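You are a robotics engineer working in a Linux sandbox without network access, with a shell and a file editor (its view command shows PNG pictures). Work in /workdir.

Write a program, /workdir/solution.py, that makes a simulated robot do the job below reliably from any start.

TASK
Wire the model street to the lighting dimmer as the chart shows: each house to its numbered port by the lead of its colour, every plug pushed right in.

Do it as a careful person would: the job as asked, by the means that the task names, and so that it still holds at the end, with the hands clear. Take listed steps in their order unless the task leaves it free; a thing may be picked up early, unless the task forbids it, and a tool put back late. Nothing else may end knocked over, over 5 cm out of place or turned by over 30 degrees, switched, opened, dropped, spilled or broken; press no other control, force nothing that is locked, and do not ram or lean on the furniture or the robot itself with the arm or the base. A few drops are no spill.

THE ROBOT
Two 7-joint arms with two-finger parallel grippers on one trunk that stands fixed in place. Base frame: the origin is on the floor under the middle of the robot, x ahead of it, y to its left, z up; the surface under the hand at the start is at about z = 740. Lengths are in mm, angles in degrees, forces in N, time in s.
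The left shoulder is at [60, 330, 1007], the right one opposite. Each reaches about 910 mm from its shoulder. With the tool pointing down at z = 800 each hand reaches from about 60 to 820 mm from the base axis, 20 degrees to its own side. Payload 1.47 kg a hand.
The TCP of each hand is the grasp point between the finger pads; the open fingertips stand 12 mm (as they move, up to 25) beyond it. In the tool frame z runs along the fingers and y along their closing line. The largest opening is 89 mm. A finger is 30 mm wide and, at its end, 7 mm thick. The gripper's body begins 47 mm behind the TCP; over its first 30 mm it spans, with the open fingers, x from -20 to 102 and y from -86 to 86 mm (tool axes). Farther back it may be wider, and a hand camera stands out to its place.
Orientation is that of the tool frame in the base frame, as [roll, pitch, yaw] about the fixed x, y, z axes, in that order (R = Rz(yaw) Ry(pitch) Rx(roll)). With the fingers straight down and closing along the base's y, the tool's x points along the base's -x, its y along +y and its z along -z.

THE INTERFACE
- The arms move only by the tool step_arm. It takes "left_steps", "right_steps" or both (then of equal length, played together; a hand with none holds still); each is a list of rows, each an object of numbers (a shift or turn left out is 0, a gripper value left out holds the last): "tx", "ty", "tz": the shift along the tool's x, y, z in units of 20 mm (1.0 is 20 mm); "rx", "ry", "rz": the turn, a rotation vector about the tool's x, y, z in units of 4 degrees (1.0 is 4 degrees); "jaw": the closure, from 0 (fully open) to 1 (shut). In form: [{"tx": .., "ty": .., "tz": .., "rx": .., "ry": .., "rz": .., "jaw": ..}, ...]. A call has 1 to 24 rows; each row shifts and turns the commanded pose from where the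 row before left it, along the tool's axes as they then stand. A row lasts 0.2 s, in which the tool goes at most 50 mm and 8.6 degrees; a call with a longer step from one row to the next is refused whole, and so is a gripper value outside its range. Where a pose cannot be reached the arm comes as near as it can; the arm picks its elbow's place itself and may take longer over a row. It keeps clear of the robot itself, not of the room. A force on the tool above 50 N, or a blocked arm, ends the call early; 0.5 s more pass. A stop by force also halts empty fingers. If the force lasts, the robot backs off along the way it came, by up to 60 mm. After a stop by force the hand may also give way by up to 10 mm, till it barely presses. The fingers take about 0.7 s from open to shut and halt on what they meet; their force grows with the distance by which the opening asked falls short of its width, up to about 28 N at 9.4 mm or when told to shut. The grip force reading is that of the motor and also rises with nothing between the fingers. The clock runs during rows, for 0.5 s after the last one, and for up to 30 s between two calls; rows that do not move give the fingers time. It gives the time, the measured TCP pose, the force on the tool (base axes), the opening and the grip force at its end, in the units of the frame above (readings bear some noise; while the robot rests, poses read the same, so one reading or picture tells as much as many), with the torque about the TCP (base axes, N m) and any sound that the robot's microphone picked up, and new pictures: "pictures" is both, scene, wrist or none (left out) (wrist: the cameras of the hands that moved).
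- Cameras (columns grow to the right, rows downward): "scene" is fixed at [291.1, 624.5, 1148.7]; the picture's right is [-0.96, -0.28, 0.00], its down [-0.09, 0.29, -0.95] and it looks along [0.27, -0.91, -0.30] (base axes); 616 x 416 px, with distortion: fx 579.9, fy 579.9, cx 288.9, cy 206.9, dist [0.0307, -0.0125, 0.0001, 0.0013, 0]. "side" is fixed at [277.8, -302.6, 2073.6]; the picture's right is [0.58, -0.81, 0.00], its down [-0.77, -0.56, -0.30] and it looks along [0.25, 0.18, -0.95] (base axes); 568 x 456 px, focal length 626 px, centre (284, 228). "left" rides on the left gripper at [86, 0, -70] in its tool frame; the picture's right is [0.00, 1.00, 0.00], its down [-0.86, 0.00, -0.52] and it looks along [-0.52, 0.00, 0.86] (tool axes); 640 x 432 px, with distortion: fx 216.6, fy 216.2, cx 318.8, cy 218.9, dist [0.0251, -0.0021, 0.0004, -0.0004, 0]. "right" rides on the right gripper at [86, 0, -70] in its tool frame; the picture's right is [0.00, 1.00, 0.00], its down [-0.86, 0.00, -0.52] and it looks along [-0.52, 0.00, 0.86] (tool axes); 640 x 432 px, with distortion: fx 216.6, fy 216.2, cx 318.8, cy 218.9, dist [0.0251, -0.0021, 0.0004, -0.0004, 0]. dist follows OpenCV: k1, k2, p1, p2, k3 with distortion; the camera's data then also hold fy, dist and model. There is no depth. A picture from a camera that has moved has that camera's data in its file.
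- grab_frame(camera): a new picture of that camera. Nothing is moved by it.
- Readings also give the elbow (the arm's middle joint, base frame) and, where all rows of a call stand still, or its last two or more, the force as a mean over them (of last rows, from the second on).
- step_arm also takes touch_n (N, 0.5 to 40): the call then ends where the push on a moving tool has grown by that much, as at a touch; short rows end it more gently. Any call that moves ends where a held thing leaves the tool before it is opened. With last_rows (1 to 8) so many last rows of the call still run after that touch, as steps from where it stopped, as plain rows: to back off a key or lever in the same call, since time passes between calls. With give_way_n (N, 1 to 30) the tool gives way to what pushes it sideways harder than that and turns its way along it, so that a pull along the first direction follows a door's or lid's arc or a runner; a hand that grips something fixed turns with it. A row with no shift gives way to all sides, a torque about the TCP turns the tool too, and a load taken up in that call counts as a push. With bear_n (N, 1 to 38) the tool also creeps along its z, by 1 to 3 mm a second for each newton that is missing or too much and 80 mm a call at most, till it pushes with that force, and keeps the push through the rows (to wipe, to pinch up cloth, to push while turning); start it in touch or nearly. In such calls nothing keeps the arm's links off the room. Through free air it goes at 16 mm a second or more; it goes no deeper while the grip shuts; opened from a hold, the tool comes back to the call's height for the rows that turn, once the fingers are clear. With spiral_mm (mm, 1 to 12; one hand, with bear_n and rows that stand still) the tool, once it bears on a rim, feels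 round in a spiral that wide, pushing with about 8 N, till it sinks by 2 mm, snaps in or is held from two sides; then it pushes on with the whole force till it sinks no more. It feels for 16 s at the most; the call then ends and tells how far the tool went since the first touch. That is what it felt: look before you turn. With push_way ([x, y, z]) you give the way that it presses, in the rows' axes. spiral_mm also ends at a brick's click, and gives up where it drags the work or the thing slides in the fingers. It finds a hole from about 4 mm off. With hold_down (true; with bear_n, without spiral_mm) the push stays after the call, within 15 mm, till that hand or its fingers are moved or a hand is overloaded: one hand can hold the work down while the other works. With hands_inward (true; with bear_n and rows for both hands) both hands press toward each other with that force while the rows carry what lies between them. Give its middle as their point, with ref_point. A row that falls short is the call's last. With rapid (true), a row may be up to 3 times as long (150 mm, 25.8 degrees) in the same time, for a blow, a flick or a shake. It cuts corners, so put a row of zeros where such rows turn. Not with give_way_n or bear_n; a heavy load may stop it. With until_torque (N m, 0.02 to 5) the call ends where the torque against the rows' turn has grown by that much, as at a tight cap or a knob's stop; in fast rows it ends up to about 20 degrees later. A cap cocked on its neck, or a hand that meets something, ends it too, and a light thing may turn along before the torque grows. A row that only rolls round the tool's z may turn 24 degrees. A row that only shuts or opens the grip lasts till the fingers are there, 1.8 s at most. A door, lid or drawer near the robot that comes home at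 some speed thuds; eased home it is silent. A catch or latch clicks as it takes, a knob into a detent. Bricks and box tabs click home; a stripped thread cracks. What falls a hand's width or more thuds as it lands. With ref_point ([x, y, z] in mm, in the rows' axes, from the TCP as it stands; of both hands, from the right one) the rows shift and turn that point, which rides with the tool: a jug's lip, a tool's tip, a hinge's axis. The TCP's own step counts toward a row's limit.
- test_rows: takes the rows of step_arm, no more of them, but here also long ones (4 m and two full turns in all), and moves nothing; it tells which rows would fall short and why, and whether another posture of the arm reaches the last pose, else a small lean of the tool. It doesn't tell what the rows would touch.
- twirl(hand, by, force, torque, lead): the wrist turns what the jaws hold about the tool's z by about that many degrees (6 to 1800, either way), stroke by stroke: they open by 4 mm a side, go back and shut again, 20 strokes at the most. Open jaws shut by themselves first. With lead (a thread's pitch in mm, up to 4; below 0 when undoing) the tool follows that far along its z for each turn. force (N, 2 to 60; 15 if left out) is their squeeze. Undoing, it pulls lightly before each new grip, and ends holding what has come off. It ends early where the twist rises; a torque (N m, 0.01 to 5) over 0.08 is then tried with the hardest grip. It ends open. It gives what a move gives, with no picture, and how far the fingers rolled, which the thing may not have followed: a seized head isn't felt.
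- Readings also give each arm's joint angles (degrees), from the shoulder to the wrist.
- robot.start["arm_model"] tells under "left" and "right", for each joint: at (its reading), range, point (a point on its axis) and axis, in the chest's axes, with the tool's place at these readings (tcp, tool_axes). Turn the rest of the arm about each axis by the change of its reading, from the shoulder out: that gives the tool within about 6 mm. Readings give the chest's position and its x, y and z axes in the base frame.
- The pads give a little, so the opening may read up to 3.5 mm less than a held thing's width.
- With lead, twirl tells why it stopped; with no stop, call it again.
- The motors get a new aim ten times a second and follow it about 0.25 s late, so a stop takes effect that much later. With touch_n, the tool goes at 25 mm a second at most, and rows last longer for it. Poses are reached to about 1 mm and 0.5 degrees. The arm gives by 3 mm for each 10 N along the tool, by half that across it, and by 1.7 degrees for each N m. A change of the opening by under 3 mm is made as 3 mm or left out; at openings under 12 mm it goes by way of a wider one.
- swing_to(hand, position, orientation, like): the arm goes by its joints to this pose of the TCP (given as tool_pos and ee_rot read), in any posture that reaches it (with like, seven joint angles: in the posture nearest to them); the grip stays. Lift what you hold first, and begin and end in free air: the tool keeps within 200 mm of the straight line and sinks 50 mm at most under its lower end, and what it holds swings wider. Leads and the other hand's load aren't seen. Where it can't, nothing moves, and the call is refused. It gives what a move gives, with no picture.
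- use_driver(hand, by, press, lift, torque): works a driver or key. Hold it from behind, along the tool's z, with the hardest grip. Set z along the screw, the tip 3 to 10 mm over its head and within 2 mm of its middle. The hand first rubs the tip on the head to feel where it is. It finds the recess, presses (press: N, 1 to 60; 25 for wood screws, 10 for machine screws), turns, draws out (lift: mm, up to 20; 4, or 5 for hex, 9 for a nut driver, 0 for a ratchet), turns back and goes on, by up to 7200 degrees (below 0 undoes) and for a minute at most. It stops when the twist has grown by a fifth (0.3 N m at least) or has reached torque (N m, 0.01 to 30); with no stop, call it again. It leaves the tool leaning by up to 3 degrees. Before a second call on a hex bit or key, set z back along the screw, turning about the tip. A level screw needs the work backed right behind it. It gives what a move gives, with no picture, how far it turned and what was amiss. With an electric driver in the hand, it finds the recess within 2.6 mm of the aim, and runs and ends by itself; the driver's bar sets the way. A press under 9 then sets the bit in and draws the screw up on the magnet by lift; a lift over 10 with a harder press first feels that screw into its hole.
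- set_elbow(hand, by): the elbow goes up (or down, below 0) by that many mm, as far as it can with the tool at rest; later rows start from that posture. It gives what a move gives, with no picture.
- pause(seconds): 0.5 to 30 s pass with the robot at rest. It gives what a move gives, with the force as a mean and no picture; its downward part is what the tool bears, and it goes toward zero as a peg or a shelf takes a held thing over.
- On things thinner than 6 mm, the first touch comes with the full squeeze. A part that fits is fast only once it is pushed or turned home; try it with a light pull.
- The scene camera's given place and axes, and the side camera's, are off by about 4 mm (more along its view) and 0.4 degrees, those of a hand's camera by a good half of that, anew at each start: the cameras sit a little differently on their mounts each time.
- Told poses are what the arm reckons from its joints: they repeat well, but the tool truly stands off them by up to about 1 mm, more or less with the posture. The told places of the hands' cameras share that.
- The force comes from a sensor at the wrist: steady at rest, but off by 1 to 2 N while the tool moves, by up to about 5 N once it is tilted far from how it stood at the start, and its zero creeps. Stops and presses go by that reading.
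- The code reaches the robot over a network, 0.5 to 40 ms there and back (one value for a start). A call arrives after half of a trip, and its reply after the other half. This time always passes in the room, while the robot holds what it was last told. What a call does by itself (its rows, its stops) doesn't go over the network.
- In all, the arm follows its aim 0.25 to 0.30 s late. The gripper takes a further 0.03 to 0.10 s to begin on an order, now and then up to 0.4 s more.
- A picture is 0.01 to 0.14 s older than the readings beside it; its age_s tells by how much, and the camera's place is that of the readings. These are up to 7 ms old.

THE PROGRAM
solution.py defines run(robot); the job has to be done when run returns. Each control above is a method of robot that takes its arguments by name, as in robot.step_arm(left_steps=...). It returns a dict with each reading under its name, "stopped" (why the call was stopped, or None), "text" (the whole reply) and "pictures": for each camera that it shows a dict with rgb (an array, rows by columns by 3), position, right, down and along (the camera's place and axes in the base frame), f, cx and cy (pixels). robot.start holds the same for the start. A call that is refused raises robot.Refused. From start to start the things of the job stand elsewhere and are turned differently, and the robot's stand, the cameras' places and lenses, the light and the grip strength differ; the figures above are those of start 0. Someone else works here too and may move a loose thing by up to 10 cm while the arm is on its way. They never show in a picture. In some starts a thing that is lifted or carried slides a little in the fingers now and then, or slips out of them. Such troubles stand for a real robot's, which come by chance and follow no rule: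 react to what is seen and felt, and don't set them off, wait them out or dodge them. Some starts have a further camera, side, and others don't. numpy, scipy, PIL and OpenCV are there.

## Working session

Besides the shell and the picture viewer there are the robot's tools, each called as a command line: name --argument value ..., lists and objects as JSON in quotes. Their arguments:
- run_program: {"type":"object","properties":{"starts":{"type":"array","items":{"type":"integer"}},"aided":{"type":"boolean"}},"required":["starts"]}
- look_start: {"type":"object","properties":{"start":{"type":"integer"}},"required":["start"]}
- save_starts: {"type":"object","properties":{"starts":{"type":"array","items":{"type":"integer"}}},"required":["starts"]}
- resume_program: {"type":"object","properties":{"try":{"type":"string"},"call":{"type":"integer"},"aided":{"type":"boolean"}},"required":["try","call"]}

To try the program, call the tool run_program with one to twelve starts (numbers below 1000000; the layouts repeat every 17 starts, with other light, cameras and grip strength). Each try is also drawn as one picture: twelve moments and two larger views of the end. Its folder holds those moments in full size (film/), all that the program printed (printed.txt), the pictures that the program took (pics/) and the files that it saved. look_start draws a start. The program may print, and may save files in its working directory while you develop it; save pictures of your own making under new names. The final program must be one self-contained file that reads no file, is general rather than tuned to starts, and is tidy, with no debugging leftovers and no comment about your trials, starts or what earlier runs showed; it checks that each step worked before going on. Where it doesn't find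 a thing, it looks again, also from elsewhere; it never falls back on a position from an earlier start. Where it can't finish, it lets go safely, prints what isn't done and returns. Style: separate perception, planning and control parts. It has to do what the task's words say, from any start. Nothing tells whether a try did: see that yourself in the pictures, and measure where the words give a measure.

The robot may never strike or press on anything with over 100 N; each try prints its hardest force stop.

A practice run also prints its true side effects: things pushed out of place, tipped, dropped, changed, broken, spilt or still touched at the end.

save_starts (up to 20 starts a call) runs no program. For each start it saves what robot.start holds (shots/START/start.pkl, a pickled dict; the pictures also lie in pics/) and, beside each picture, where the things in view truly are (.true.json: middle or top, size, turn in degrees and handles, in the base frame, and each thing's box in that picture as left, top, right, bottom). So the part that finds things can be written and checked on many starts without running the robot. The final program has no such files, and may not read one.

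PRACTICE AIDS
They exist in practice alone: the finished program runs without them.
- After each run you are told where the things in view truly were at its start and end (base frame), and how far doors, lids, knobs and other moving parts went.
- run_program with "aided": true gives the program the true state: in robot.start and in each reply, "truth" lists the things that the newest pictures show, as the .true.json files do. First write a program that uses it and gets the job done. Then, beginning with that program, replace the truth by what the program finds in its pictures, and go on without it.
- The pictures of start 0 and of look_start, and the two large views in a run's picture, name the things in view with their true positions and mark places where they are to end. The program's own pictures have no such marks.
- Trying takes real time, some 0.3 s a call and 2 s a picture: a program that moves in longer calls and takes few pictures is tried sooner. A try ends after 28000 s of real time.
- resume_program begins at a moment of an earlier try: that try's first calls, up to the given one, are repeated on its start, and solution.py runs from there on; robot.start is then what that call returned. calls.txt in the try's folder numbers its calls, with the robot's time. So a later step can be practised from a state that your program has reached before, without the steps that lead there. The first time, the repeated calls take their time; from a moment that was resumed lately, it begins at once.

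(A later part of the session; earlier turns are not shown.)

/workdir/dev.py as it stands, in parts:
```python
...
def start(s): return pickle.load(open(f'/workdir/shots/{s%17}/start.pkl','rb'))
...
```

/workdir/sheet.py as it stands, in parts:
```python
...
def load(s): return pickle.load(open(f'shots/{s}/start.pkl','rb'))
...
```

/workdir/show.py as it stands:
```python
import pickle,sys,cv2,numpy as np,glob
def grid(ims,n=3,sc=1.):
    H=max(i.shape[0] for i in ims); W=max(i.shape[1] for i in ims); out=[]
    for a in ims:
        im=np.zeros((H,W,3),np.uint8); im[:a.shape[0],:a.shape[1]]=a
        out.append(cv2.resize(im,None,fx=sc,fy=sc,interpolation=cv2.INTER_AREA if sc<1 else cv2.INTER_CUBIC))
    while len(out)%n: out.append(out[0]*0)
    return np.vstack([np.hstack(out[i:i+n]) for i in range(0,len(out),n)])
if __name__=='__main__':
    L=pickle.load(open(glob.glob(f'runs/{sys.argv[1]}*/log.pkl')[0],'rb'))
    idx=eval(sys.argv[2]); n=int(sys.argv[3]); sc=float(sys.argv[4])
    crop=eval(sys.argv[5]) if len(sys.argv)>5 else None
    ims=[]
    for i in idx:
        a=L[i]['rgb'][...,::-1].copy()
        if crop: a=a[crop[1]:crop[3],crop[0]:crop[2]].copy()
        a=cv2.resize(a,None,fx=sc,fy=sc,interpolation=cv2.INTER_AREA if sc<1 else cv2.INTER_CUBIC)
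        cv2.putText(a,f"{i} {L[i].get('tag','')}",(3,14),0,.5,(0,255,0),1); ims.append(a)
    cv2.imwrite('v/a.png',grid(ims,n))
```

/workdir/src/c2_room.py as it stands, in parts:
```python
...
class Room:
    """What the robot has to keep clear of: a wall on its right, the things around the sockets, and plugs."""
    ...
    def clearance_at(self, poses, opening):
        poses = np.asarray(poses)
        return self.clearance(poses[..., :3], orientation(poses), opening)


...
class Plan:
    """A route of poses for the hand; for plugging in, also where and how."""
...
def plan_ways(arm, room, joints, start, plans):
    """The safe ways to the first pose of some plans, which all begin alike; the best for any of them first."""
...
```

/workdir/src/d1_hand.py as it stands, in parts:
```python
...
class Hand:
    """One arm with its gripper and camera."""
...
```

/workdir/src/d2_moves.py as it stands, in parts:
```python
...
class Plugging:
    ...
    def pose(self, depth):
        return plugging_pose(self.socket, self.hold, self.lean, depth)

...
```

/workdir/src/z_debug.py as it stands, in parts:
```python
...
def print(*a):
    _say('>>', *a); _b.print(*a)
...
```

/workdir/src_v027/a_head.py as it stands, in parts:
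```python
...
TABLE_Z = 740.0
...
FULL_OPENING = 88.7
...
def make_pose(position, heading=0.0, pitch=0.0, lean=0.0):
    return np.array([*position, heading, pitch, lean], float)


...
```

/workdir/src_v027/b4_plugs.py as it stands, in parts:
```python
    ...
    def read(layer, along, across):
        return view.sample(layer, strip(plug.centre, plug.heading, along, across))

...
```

```bash
cd /workdir && cat src/e1_job.py src/z_debug.py
```

```text
# ======================================================================================
# The job
# ======================================================================================

MOST_ROUNDS, MOST_CHECKS = 45, 10
STUDY_PLACES = ((535, -160, 0), (490, -60, 12), (500, -260, -12), (470, -160, 24), (560, -110, -6), (440, -210, 6))
INSPECTION_SHIFTS = ((12, 0), (4, 22), (4, -22))
SURVEY_SHIFTS = ((0, 0), (-50, 0), (0, 130), (0, -110), (60, 0))


@dataclass
class Connection:
    colour: str
    socket: Socket
    name: str
    filled: bool = False  # a plug is in the socket,
    home: bool = False    # and pushed right in,
    firmed: bool = False  # which a second push has borne out


@dataclass
class Choice:
    """A plug to deal with, as a survey shows it, and the room with the other plugs in it."""
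    end: LeadEnd
    room: Room
    grasp: Grasp


class Job:
    def __init__(self, robot):
        self.robot = robot
        self.hand = Hand(robot, "right")
        self.hand.wall = self.hand.arm.points[0, 1] - 160
        self.room = Room(self.hand.wall)
        self.connections = []
        self.loose = []  # the plugs on the table, as last seen
        self.tried = []  # grasps that did not get a plug in
        self.checks = 0  # how often the sockets have been inspected
        self.aim_errors = []  # where seated plugs were felt to be, from where their sockets were seen

    def empty(self, colour=None):
        return [c for c in self.connections if not c.filled and colour in (None, c.colour)]

    def seated_plugs(self, colour=None):
        return [c.socket.plug(c.colour) for c in self.connections if c.filled and colour in (None, c.colour)]

    def look_from(self, pose):
        travel(self.hand, self.room, pose)
        return self.hand.look()

    # ---- Before the wiring ----

    def park_other_hand(self):
        other = Hand(self.robot, "left")
        other.state = self.hand.state
        try:
            travel(other, Room(other.wall), make_pose([270, 330, 1220], 35))
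        finally:
            self.hand.state = other.state

    def find_sockets(self, place, pictures):
        """Add two pictures of the table from above a place, and find both rows of sockets in them all."""
        hand = self.hand
        for pose in (make_pose([*place, TABLE_Z + 220], 0, 12), make_pose([*place, TABLE_Z + 170], 0, 28)):
            travel(hand, self.room, pose)
            pictures.append(hand.picture())
        hand.mount, hand.white = calibrate_mount([hand.view(picture) for picture in pictures]), np.ones(3)
        views = [hand.view(picture) for picture in pictures]
        rows = find_socket_rows(views)
        if not rows:
            raise Trouble("the sockets were not found")
        hand.wall = rows[-1][-1].centre[1] - 150
        self.room = Room(hand.wall, rows)
        hand.white = table_white(views[0], self.room.sockets)

    def read_wiring(self, aside, pictures):
        """Read the labels from close by and the chart from above, and note which plug goes where."""
        hand = self.hand
        for row in self.room.rows:
            close = make_pose(middle_of(row) + aside * row[0].left - 56 * row[0].inward + 80 * UP, row[0].heading, 28)
            above = at_height(close, TRAVEL_Z)
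            travel(hand, self.room, above, close, later=[above])
            pictures.append(hand.picture())
            hand.move(above, settle=0)
        views = [hand.view(picture) for picture in pictures]
        self.room = Room(hand.wall, [refine_row(row, views) for row in self.room.rows])
        texts = read_chart(self.look_from(make_pose(self.room.middle + [10, 4 * aside, 275 - 2 * aside], 0, 42)))
        wiring = texts and find_wiring(texts, self.room.rows, views)
        if not wiring:
            raise Trouble("the chart could not be read")
        self.connections = [Connection(colour, socket, f"the {colour} lead's plug in its {place}")
                            for colour, ends in wiring.items() for socket, place in zip(ends, ("house", "port"))]

    def prepare(self):
        """Make room, find the sockets and read the chart, from new places till all is clear."""
        pictures = []
        for *place, aside in STUDY_PLACES:
            try:
                self.park_other_hand()
                self.find_sockets(place, pictures)
                self.read_wiring(aside, pictures)
                return
            except (Trouble, self.robot.Refused) as trouble:
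                print(f"Trying again: {trouble}.")
        raise Stuck("the wiring could not be made out")

    # ---- Choosing a plug ----

    def survey(self, turn):
        """A view of the table, from another place at each turn."""
        ahead, aside = SURVEY_SHIFTS[turn % len(SURVEY_SHIFTS)]
        return self.look_from(at_height(make_pose(self.room.middle + [ahead - 128, aside, 0]), TRAVEL_Z + 5))

    def choose_plug(self, view):
        """The plug to take next: those near the faces before cords cover them, and one lead after the other.

        A very awkward grasp is taken only after pulling the plug out by its cord has been tried.
        """
        self.loose = [plug for colour in LEAD_COLOURS if self.empty(colour) for plug in
                      find_lying(view, colour, self.room.area, self.seated_plugs(colour), len(self.empty(colour)), self.loose)]
        best, least = None, np.inf
        for plug in sorted(self.loose, key=lambda plug: self.room.standoff(plug.centre)):
            setbacks = sum(np.linalg.norm((grasp.pose[:3] - plug.centre)[:2]) < 20 for grasp in self.tried)
            cost = min(self.room.standoff(plug.centre), 120) / 8 + 5 * len(self.empty(plug.colour))
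            cost += 2 * setbacks + min(4, lack(plug.quality, 0.8, 0.15))
            if cost < least and setbacks < 5:
                end = LeadEnd(view, plug)
                room = self.room.with_plugs(self.seated_plugs() + [other for other in self.loose if other is not plug])
                grasp = choose_grasp(plug_grasps(end), room, self.tried)
                if grasp and grasp.cost < 17 + 5 * self.checks and cost + 0.4 * grasp.cost < least:
                    best, least = Choice(end, room, grasp), cost + 0.4 * grasp.cost
        return best

    def find_plug(self, first):
        """Survey the table from one place after the other till there is a plug to take."""
        for turn in range(first, first + len(SURVEY_SHIFTS)):
            choice = self.choose_plug(self.survey(turn))
            if choice:
                return choice
        return None

    def free_lead(self, colour, turn):
        """Bring out a plug that can't be seen or got at, by its cord."""
        hand, anchors, room = self.hand, self.seated_plugs(colour), self.room.with_plugs(self.seated_plugs())
        grasp = choose_grasp(cord_grasps(self.survey(turn), colour, room.area, anchors), room, self.tried)
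        if grasp:
            self.go_above(grasp, [Plan([grasp.pose, *drawing_poses(grasp.pose, room)])], room)
            grasp = choose_grasp(cord_grasps(hand.look(), colour, around(grasp.pose, 25), anchors), room, self.tried, grasp.pose[3])
        if not grasp:
            raise Trouble(f"the {colour} cord lies free nowhere")
        self.tried.append(grasp)
        grip(hand, grasp)
        draw_out(hand, room)

    # ---- One plug ----

    def free_spot(self, choice, plug, **manner):
        anchors = [seated.centre for seated in self.seated_plugs(plug.colour)]
        return shift_to_free_spot(choice.end, plug, choice.room, anchors[0] if anchors else None, **manner)

    def sliding_shift(self, choice, plug, grasp):
        freed = Plug(plug.colour, escaped(make_pose(plug.centre), grasp)[:3], plug.heading)
        return self.free_spot(choice, freed, dragged=not grasp.lifts, trailing=grasp.width == 2 * CORD_RADIUS)

    def plans(self, choice, plug, grasp):
        if grasp.firm:
            return [plan for c in self.empty(plug.colour) for plan in plugging_plans(grasp, c.socket, choice.room)]
        return [sliding_plan(grasp, self.sliding_shift(choice, plug, grasp), choice.room)]

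    def go_above(self, grasp, plans, room):
        """Go to see a grasp from close by, in a posture that suits the easiest of the plans. Gives its cost."""
        viewpoint = viewpoint_above(grasp, room)
        lead_in = [at_height(viewpoint, TRAVEL_Z), viewpoint]
        cost = set_out(self.hand, self.room, [Plan(lead_in + plan.route, plan.cost) for plan in plans])
        if self.hand.move(viewpoint, settle=2):
            raise Trouble("the arm met something on its way")
        return cost

    def look_closely(self, plug):
        """The plug as it lies now, seen from above its grasp."""
        view = self.hand.look()
        found = find_lying(view, plug.colour, around(plug.centre, 20), self.seated_plugs(plug.colour), 2, [plug])
        if not found:
            raise Trouble(f"the {plug.colour} plug is no longer where it was")
        return LeadEnd(view, min(found, key=lambda other: np.linalg.norm(other.point(10) - plug.point(10))))

    def approach(self, choice):
        """Go to the chosen plug and settle on a grasp from close by. Gives the plug, the grasp and a plan.

        If that grasp needs the hand turned or the arm in another posture, go at it a second time.
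        """
        hand, plug, grasp = self.hand, choice.end.plug, choice.grasp
        plans = self.plans(choice, plug, grasp)
        for again in (False, True):
            expected, heading = self.go_above(grasp, plans, choice.room), grasp.pose[3]
            end = self.look_closely(plug)
            plug, grasp = end.plug, choose_grasp(plug_grasps(end), choice.room, self.tried, heading if again else None)
            if grasp is None:
                raise Trouble(f"there is no room to grasp the {plug.colour} plug")
            plans = self.plans(choice, plug, grasp)
            costs = [hand.strain_on(plan.route) + plan.cost for plan in plans]
            if abs(wrap(grasp.pose[3] - heading)) < 35 and min(costs) < (Arm.UNSAFE if again else expected + 6):
                return plug, grasp, plans[np.argmin(costs)]
            rise(hand, self.room)
        raise Trouble(f"the arm has no room to move the {plug.colour} plug")

    def felt_socket(self, connection):
        error = np.clip(np.median(self.aim_errors, 0), -3, 3) if self.aim_errors else 0
        return Socket(connection.socket.centre + error, connection.socket.heading)

    def plug_in(self, plan, hold):
        """Carry the lifted plug to its socket and push it home."""
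        connection = next(c for c in self.connections if c.socket is plan.socket)
        hand, socket, lean = self.hand, self.felt_socket(connection), plan.lean
        stage = staging_pose(socket, lean, hand.pose[3] + plan.turn)
        carry(hand, hand.pose, stage, make_pose(plugging_pose(socket, hold, lean, -20)[:3], *stage[3:]))
        plugging = Plugging(hand, socket, hold, lean)
        try:
            plugging.find_hole()
        except Trouble:
            hand.move(shifted(hand.pose, -45 * socket.inward), stride=5, touch_n=8)
            raise
        connection.filled = True
        connection.home = plugging.press(30)
        if connection.home:
            self.aim_errors.append(plugging.tip - PIN_LENGTH * socket.inward - connection.socket.centre)
        else:
            connection.home = plugging.press_on_shoulder()

    def take_and_plug_in(self, choice, plug, grasp, plan):
        """With the plug gripped firmly: plug it in, or else lay it down again."""
        hand = self.hand
        x, _, z = (plug.centre - hand.pose[:3]) @ hand.axes
        try:
            freed = escaped(shifted(hand.pose, UP), grasp)
            carry(hand, freed, *lifting_poses(freed, self.room))
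            self.plug_in(plan, np.array([x, z]))
        except Trouble:
            if holds_plug(hand):
                held = Plug(plug.colour, hand.pose[:3] + hand.axes @ [x, 0, z], hand.pose[3])
                lay_down(hand, self.free_spot(choice, held))
            raise

    def handle(self, choice):
        """Plug one plug in, or else leave it where it is easier to take."""
        hand, grasp, wanted = self.hand, choice.grasp, len(self.empty())
        try:
            plug, grasp, plan = self.approach(choice)
            if grip(hand, grasp) and grasp.firm and holds_plug(hand):
                self.take_and_plug_in(choice, plug, grasp, plan)
            else:
                slide(hand, grasp, self.sliding_shift(choice, plug, grasp))
        finally:
            if len(self.empty()) == wanted:
                self.tried.append(grasp)
            hand.set_opening(max(grasp.opening, 18))

    # ---- The whole ----

    def inspect(self):
        """Look down on both rows and note which sockets have their plugs, and which of these are home."""
        ahead, aside = INSPECTION_SHIFTS[self.checks % len(INSPECTION_SHIFTS)]
        self.checks += 1
        for row in self.room.rows:
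            above = middle_of(row) + ahead * row[0].inward + aside * row[0].left + 135 * UP
            view = self.look_from(make_pose(above, row[0].heading - 15))
            fits = [(c, *fit_seated(view, c.colour, c.socket)) for c in self.connections if any(c.socket is s for s in row)]
            usual_gap = np.clip(np.median([gap * connection.home for connection, _, gap in fits]), -2.5, 2.5)
            for connection, plug, gap in fits:
                connection.filled = plug.quality > 0.45 and gap < PIN_LENGTH
                connection.home &= connection.filled and (gap < usual_gap + 2.2 or connection.firmed)

    def push_home(self, connection):
        """Push a plug that is only part way into its socket."""
        socket = self.felt_socket(connection)
        behind = plugging_pose(socket, SHOULDER_HOLD, 0, -2)
        self.hand.set_opening(WORK_OPENING)
        travel(self.hand, self.room, at_height(behind, TRAVEL_Z), at_height(behind, CARRY_Z + 10),
               later=[behind, *rising_poses(behind, self.room)])
        if self.hand.move(behind, stride=4, touch_n=5):
            raise Trouble("the fingers landed on something")
        connection.home = connection.firmed = Plugging(self.hand, socket, SHOULDER_HOLD, 0).press_on_shoulder()

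    def set_right(self, lacking, turn):
        """Push home a plug that is part way in, or else go after one that is lacking and was not found."""
        part_way = [c for c in self.connections if c.filled and not c.home]
        try:
            if part_way:
                self.push_home(part_way[turn % len(part_way)])
            elif lacking:
                self.free_lead(lacking[turn % len(lacking)].colour, turn)
        finally:
            self.hand.set_opening(WORK_OPENING)

    def wire(self):
        """Deal with one plug after the other till a look at the sockets shows all of them home."""
        self.hand.set_opening(WORK_OPENING)
        setbacks = 0
        for _ in range(MOST_ROUNDS):
            try:
                choice = self.find_plug(setbacks // 2) if self.empty() else None
                if choice:
                    self.handle(choice)
                    setbacks = 0
                else:
                    lacking = self.empty()
                    self.inspect()
                    if all(c.home for c in self.connections) or self.checks > MOST_CHECKS:
                        return
                    self.set_right([c for c in lacking if not c.filled], self.checks - 1)
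            except (Trouble, self.robot.Refused) as trouble:
                print(f"Trying again: {trouble}.")
                setbacks += 1
            rise(self.hand, self.room)


def run(robot):
    job = Job(robot)
    try:
        job.prepare()
        job.wire()
    except (Trouble, Stuck, robot.Refused) as trouble:
        print(f"Giving up: {trouble}.")
        job.hand.set_opening(max(job.hand.opening, WORK_OPENING))
    if not job.connections:
        print("Not done: none of the wiring.")
    for connection in job.connections:
        if not connection.home:
            print(f"Not done: {connection.name}.")


# ---------------------------------------------------------------- development only
import pickle as _pickle, time as _time, traceback as _tb, sys as _sys, builtins as _b
_LOG = []; _OUT = open('trace.txt', 'w'); _JOB = []
def _say(*a):
    _b.print(*a, file=_OUT); _OUT.flush()
def print(*a):
    _say('>>', *a); _b.print(*a)
def _r(v):
    if isinstance(v, np.ndarray): return v.round(1).tolist()
    if isinstance(v, (float, np.floating)): return round(float(v), 2)
    if isinstance(v, Plug): return f'{v.colour}{_r(v.centre)} h{v.heading:.0f} q{v.quality:.2f}'
    if isinstance(v, Grasp): return f'G{_r(v.pose)} o{v.opening} w{v.width:.0f} {"touch" if v.by_touch else "high"} {"firm" if v.firm else "loose"} e{v.escape:.0f} c{v.cost:.1f}'
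    if isinstance(v, LeadEnd): return _r(v.plug)
    if isinstance(v, Choice): return _r([v.end, v.grasp])
    if isinstance(v, Connection): return f'{v.colour}->{_r(v.socket.centre)}'
    if isinstance(v, Plan): return f'[to->{_r(v.socket.centre)}, {v.lean}, {_r(v.turn)}]' if v.socket else '[to->[0, 0, 0], 0, 0]'
    if isinstance(v, Room): return ''
    if isinstance(v, Socket): return _r(v.centre)
    if isinstance(v, (list, tuple)): return '[' + ', '.join(str(_r(x)) for x in v if not isinstance(x, View)) + ']'
    return v
def _tell(owner, name, args=False):
    f = owner[name] if isinstance(owner, dict) else getattr(owner, name, None)
    if f is None: return
    def g(*a, **k):
        out = f(*a, **k); _say('#', name, _r(out), *([_r(a[1:])] if args else [])); return out
    owner.__setitem__(name, g) if isinstance(owner, dict) else setattr(owner, name, g)
for _n in ('choose_plug', 'approach', 'go_above'): _tell(Job, _n)
for _n in ('slide', 'lay_down'): _tell(globals(), _n, True)
for _n in ('press', 'press_on_shoulder'): _tell(Plugging, _n)
for _n in ('fit_seated', 'grip', 'draw_out'): _tell(globals(), _n)
_fh = Plugging.find_hole
def staged(s):
    if 'truth' in s.hand.robot.start: s.hand.picture()
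    return _fh(s)
Plugging.find_hole = staged
_init = Job.__init__
def _init2(s, r): _init(s, r); _JOB.append(s)
Job.__init__ = _init2
class _Spy:
    def __init__(s, robot):
        s._r = robot; s.start = robot.start; s.Refused = robot.Refused; s.last = robot.start
    def __getattr__(s, name):
        f = getattr(s._r, name)
        def call(**k):
            g = f(**k)
            fr = _sys._getframe(1); who = []
            while fr and len(who) < 2:
                if fr.f_code.co_name not in ('run_rows', 'move', 'picture', 'look', 'g', 'swing', 'look_from', 'go_through', 'set_out', 'set_opening'): who.append(fr.f_code.co_name)
                fr = fr.f_back
            if name == 'grab_frame':
                c = k['camera']; d = dict(g['pictures'][c]); L = s.last
                d.update(cam=c, tag=who[0], truth=g.get('truth'), t=L['time_s'], tcp=np.array(L['right_tool_pos']),
                         tool=Rotation.from_euler('xyz', L['right_ee_rot'], degrees=True).as_matrix(), opening=L['right_opening'])
                _LOG.append(d); _say(f'   pic {len(_LOG)-1} {who[0]}')
            elif 'time_s' in g:
                s.last = g
                p = pose_from_axes(g['right_tool_pos'], Rotation.from_euler('xyz', g['right_ee_rot'], degrees=True).as_matrix())
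                ex = [l[:90] for l in g['text'].split('\n') if not l.startswith(('time_s', 'left', 'right', 'chest', 'stopped', 'truth', 'stops so far')) and l.strip()]
                if 'out of reach' in g['text']: ex.append('OUT OF REACH')
                st = (g['stopped'] or ''); st = 'TOUCH' if 'as was asked' in st else st[st.find(':') + 1:][:60]
                _say('  ', 'SWING' if name == 'swing_to' else '.', who[0], g['time_s'], _r(p), 'F', np.round(g['right_wrist_force']).astype(int).tolist(), 'g', g['right_grasp_force'], 'op', g['right_opening'],
                      'q', np.round(g['right_joint angles']).astype(int).tolist(), st, ex or '')
            return g
        return call
_run = run
def run(robot):
    t = _time.process_time()
    try:
        _run(_Spy(robot))
    except Exception:
        _say(_tb.format_exc()); _b.print(_tb.format_exc()[-400:])
    finally:
        _pickle.dump(_LOG, open('log.pkl', 'wb'))
        j = _JOB[0]
        _pickle.dump(dict(mount=j.hand.mount, white=j.hand.white, wall=j.room.wall, rows=[[(s.centre, s.heading) for s in r] for r in j.room.rows],
                          conn=[(c.colour, c.socket.centre, c.socket.heading, c.home) for c in j.connections]), open('job.pkl', 'wb'))
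        _say('cpu', round(_time.process_time() - t, 1))
```

```bash
cd /workdir && cat dev.py | head -40; cat > e22.py <<'E'
from dev import *
import os
class Rb: pass
for n in sorted(int(d) for d in os.listdir('shots') if d.isdigit()):
    r=Rb(); r.start=pickle.load(open(f'shots/{n}/start.pkl','rb'))
    h=Hand(r,'right'); h.wall=h.arm.points[0,1]-160; room=Room(h.wall)
    w=plan_ways(h.arm,room,h.joints,h.pose,[Plan([make_pose([535,-160,TABLE_Z+220],0,12)])])
    l=Hand(r,'left'); wl=plan_ways(l.arm,Room(l.wall),l.joints,l.pose,[Plan([make_pose([270,330,1220],35)])])
    f=lambda w:(len(w), round(w[0].cost,1), 'str' if w[0].posture is None else 'swing') if w else None
    print(n,n%17,np.round(h.pose).astype(int).tolist(),f(w),f(wl), round(float(room.clearance_at(h.pose,FULL_OPENING))))
E
python3 e22.py
```

```text
import pickle,glob,cv2,numpy as np,time,sys
from show import grid
np.set_printoptions(precision=1,suppress=True,linewidth=200)
def src(*names):
    fs=sorted(glob.glob('/workdir/src/[a-y]*.py'))
    return ''.join(open(f).read() for f in fs)
exec(src())
def log(run,s=''): return pickle.load(open(glob.glob(f'/workdir/runs/{run}_start{s}*/log.pkl' if s=='' else f'/workdir/runs/{run}_start{s}/log.pkl')[0],'rb'))
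def start(s): return pickle.load(open(f'/workdir/shots/{s%17}/start.pkl','rb'))
def mkview(l,mount=CAMERA_MOUNT,white=(1,1,1)): return View(l,l['tcp'],l['tool'],l['opening'],mount,white)
def bgr(l): return np.ascontiguousarray(l['rgb'][...,::-1])
def things(l):
    T=l['truth']; return T['things'] if isinstance(T,dict) else T
class Run:
    def __init__(s,run,st):
        s.L=log(run,st); j=pickle.load(open(f'/workdir/runs/{run}_start{st}/job.pkl','rb')); s.mount,s.white=j['mount'],j['white']
        s.rows=[[Socket(c,h) for c,h in r] for r in j['rows']]; s.room=Room(j['wall'],s.rows); s.conn=j['conn']
    def view(s,i): return mkview(s.L[i],s.mount,s.white)
    def tagged(s,*t): return [i for i,l in enumerate(s.L) if l['tag'] in t]
    def plugs(s,i):
        return [Plug(t['name'].split()[0],np.array(t['centre']),wrap(t['yaw']+90),90-t['tilt']) for t in things(s.L[i]) if 'plug' in t['name']]
    def held(s,i):
        l=s.L[i]; return min(s.plugs(i),key=lambda p:np.linalg.norm(p.centre-l['tcp']))
    def crop(s,i,box=(270,110,370,290),z=3,gain=1.0,label=''):
        im=bgr(s.L[i])[box[1]:box[3],box[0]:box[2]]; im=np.clip(cv2.resize(im,None,fx=z,fy=z,interpolation=cv2.INTER_CUBIC)*gain,0,255).astype(np.uint8)
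        im=np.ascontiguousarray(im[::-1,::-1]); cv2.putText(im,f'{i} {label}',(3,14),0,.5,(255,255,255),1); return im
def sheet(ims,n,name='a'):
    ims=list(ims)+[0*ims[0]]*(-len(ims)%n); cv2.imwrite(f'/workdir/v/{name}.png',np.vstack([np.hstack(ims[i:i+n]) for i in range(0,len(ims),n)]))
0 0 [410, -330, 1036, 0, 0, 0] (24, np.float64(2.3), 'swing') (28, np.float64(0.1), 'str') 74
1 1 [420, -390, 1025, 0, 0, 0] (26, np.float64(1.2), 'str') (27, np.float64(0.1), 'str') 13
2 2 [403, -323, 1049, 0, 0, 0] (24, np.float64(2.3), 'swing') (29, np.float64(0.1), 'str') 81
3 3 [470, -411, 1030, 0, 0, 0] (26, np.float64(1.3), 'str') (28, np.float64(0.1), 'str') -7
4 4 [448, -458, 1077, 0, 0, 0] (35, np.float64(582.8), 'swing') (28, np.float64(0.1), 'str') -54
5 5 [392, -302, 1070, 0, 0, 0] (24, np.float64(1.2), 'str') (28, np.float64(0.1), 'str') 102
6 6 [416, -398, 1070, 0, 0, 0] (20, np.float64(2.6), 'swing') (28, np.float64(0.1), 'str') 5
7 7 [476, -393, 1067, 0, 0, 0] (24, np.float64(2.3), 'swing') (29, np.float64(0.1), 'str') 10
8 8 [405, -398, 1100, 0, 0, 0] (19, np.float64(3.3), 'swing') (28, np.float64(0.1), 'str') 5
9 9 [402, -352, 1032, 0, 0, 0] (22, np.float64(2.2), 'swing') (28, np.float64(0.1), 'str') 51
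10 10 [384, -372, 1070, 0, 0, 0] (20, np.float64(2.2), 'swing') (29, np.float64(0.1), 'str') 32
11 11 [367, -282, 1077, 0, 0, 0] (23, np.float64(1.2), 'str') (28, np.float64(0.1), 'str') 122
12 12 [366, -283, 1079, 0, 0, 0] (23, np.float64(1.2), 'str') (27, np.float64(0.1), 'str') 120
13 13 [426, -307, 1012, 0, 0, 0] (28, np.float64(1.2), 'str') (28, np.float64(0.1), 'str') 96
14 14 [404, -349, 1087, 0, 0, 0] (21, np.float64(2.2), 'swing') (28, np.float64(0.1), 'str') 54
15 15 [305, -392, 1010, 0, 0, 0] (12, np.float64(2.6), 'swing') (29, np.float64(0.1), 'str') 11
16 16 [406, -360, 1008, 0, 0, 0] (18, np.float64(1.4), 'str') (28, np.float64(0.1), 'str') 44
55 4 [401, -373, 1061, 0, 0, 0] (21, np.float64(2.2), 'swing') (28, np.float64(0.1), 'str') 30
61 10 [375, -394, 1004, 0, 0, 0] (20, np.float64(2.2), 'swing') (29, np.float64(0.1), 'str') 9
62 11 [391, -410, 1044, 0, 0, 0] (20, np.float64(12.5), 'swing') (28, np.float64(0.1), 'str') -6
83 15 [325, -448, 1011, 0, 0, 0] (36, np.float64(216.8), 'swing') (28, np.float64(0.1), 'str') -45
4001 6 [369, -389, 1072, 0, 0, 0] (20, np.float64(1.2), 'str') (29, np.float64(0.1), 'str') 15
4002 7 [384, -259, 1076, 0, 0, 0] (23, np.float64(1.2), 'str') (29, np.float64(0.1), 'str') 145
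4003 8 [454, -328, 1027, 0, 0, 0] (29, np.float64(2.3), 'swing') (29, np.float64(0.1), 'str') 75
4004 9 [365, -285, 1103, 0, 0, 0] (21, np.float64(2.3), 'swing') (28, np.float64(0.1), 'str') 118
4005 10 [318, -336, 1018, 0, 0, 0] (18, np.float64(0.7), 'str') (29, np.float64(0.1), 'str') 68
4006 11 [367, -388, 1098, 0, 0, 0] (19, np.float64(1.2), 'str') (28, np.float64(0.1), 'str') 16
4007 12 [429, -319, 1026, 0, 0, 0] (25, np.float64(2.3), 'swing') (28, np.float64(0.1), 'str') 84
4010 15 [427, -489, 1078, 0, 0, 0] (37, np.float64(722.5), 'str') (28, np.float64(0.1), 'str') -86
4011 16 [374, -273, 1085, 0, 0, 0] (21, np.float64(2.3), 'swing') (28, np.float64(0.1), 'str') 130
4015 3 [375, -271, 1087, 0, 0, 0] (23, np.float64(1.2), 'str') (28, np.float64(0.1), 'str') 132
4016 4 [416, -334, 1072, 0, 0, 0] (24, np.float64(1.2), 'str') (28, np.float64(0.7), 'str') 69
4021 9 [361, -359, 1104, 1, 0, 0] (20, np.float64(1.2), 'str') (28, np.float64(0.1), 'str') 44
4027 15 [415, -453, 1042, 0, 0, 0] (37, np.float64(121.6), 'str') (28, np.float64(0.1), 'str') -50
4028 16 [426, -322, 1062, 0, 0, 0] (24, np.float64(2.3), 'swing') (28, np.float64(0.1), 'str') 82
4032 3 [395, -359, 1070, 0, 0, 0] (21, np.float64(1.2), 'str') (28, np.float64(0.1), 'str') 44
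4033 4 [437, -443, 1024, 0, 0, 0] (37, np.float64(85.4), 'str') (27, np.float64(0.1), 'str') -39
4038 9 [381, -365, 1022, 0, 0, 0] (21, np.float64(1.1), 'str') (28, np.float64(0.1), 'str') 39
4049 3 [416, -334, 1028, 0, 0, 0] (25, np.float64(1.2), 'str') (28, np.float64(0.1), 'str') 70
4055 9 [389, -366, 1084, 0, 0, 0] (20, np.float64(2.2), 'swing') (27, np.float64(0.1), 'str') 37
```

```bash
cd /workdir && python3 - <<'E'
import re
p='src/e1_job.py'; s=open(p).read()
s=s.replace("""        self.hand.wall = self.hand.arm.points[0, 1] - 160
""","""        shoulder = self.hand.arm.points[0]
        self.hand.wall = min(shoulder[1] - 160, self.hand.pose[1] - 80)  # no nearer than the arm stands now
""")
open(p,'w').write(s)
E
./mk.sh; sed -i 's/h.wall=h.arm.points\[0,1\]-160;/h.wall=min(h.arm.points[0,1]-160,h.pose[1]-80);/' e22.py; python3 e22.py | grep -E "^(3|4|62|83|4010|4027|4033) "
```

```text
3 3 [470, -411, 1030, 0, 0, 0] (26, np.float64(1.3), 'str') (28, np.float64(0.1), 'str') -6
4 4 [448, -458, 1077, 0, 0, 0] (25, np.float64(2.6), 'swing') (28, np.float64(0.1), 'str') -7
62 11 [391, -410, 1044, 0, 0, 0] (20, np.float64(12.5), 'swing') (28, np.float64(0.1), 'str') -6
83 15 [325, -448, 1011, 0, 0, 0] (26, np.float64(10.1), 'swing') (28, np.float64(0.1), 'str') -7
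4010 15 [427, -489, 1078, 0, 0, 0] (31, np.float64(1.2), 'str') (28, np.float64(0.1), 'str') -7
4027 15 [415, -453, 1042, 0, 0, 0] (28, np.float64(1.2), 'str') (28, np.float64(0.1), 'str') -7
4033 4 [437, -443, 1024, 0, 0, 0] (27, np.float64(1.2), 'str') (27, np.float64(0.1), 'str') -7
```

```bash
cd /workdir && sed -i 's/  # no nearer than the arm stands now/  # a cautious guess till the sockets are found/' src/e1_job.py && ./mk.sh && cat sm.py | head -60
```

```text
# compact per-run summary
import sys,re,glob
for d in sorted(glob.glob(f'/workdir/runs/{sys.argv[1]}_start{sys.argv[2] if len(sys.argv)>2 else "*"}')):
    out=[]; gaps=[]; mx=0; t=0
    for l in open(d+'/trace.txt'):
        m=re.match(r'# approach \[(\w)\w+\[.*?q([\d.]+), G\[([^]]*)\] o(\d+) w(\d+) (\w+) (\w+) e(-?\d+) c([\d.]+), \[\w+->\[[\d.]+, ([-\d.]+).*?\], (-?\d+), ([-\d.]+)\]',l)
        if m:
            lean=float(m[3].split(',')[5]); out.append(f'| {m[1]}'+('' if m[7]=='firm' else f':L{m[5]}'+('hi' if m[6]=='high' else ''))+(f' l{lean:.0f}' if abs(lean)>10 else '')+(f' e{m[8]}' if m[8] not in('0','-0') else '')+(f' t{float(m[12]):.0f}' if abs(float(m[12]))>180 and m[7]=='firm' else '')); y=float(m[10])
        elif l.startswith('# grip False'): out.append('short')
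        elif l.startswith('# slide'): out.append(re.search(r'\[(-?\d+, -?\d+), 0\]\]',l)[1].replace(' ',''))
        elif l.startswith('# lay_down'): out.append('laid')
        elif l.startswith('# draw_out'): out.append('DRAW')
        elif l.startswith('# go_above'): out.append('^'+(f'{float(l.split()[2]):.0f}' if float(l.split()[2])>12 else ''))
        elif l.startswith('# press '): out.append(f'>{y:.0f}' if 'True' in l else 'NOSNAP')
        elif l.startswith('# press_on'): out.append('SH:'+l.split()[2])
        elif l.startswith('>>'): out.append('!'+l[3:].strip().replace('Trying again: ',''))
        elif l.startswith('# fit_seated'): m=re.search(r'q([-\d.]+), ([-\d.]+)',l); gaps.append(f'{float(m[2]):.1f}'+(f'(q{m[1]})' if float(m[1])<0.8 else ''))
        elif 'Error' in l: out.append(l.strip())
        elif l.startswith('   .') or l.startswith('   SWING'):
            w=l.split()[1]
            if 'spiral' in l or 'SANK' in l or 'sank' in l: out.append('spiral')
            if 'passed its limit' in l: out.append('FORCE:'+w)
            if 'OUT OF REACH' in l: out.append('REACH:'+w)
            if 'leant' in l or 'blocked' in l: out.append('LEAN:'+w)
            if 'left the tool' in l: out.append('left:'+w)
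            if 'TOUCH' in l and w in('rise','go_up','slide','carry'): out.append('touch:'+w)
            for h in re.findall(r"heard: ?([^']*)'",l):
                if 'snap' not in h: out.append('heard:'+h[:20])
            t=l.split()[2]
    print(d.split('/')[-1],t,' '.join(out),'\n   gaps',' '.join(gaps[-8:]),f'({len(gaps)//8})')
```

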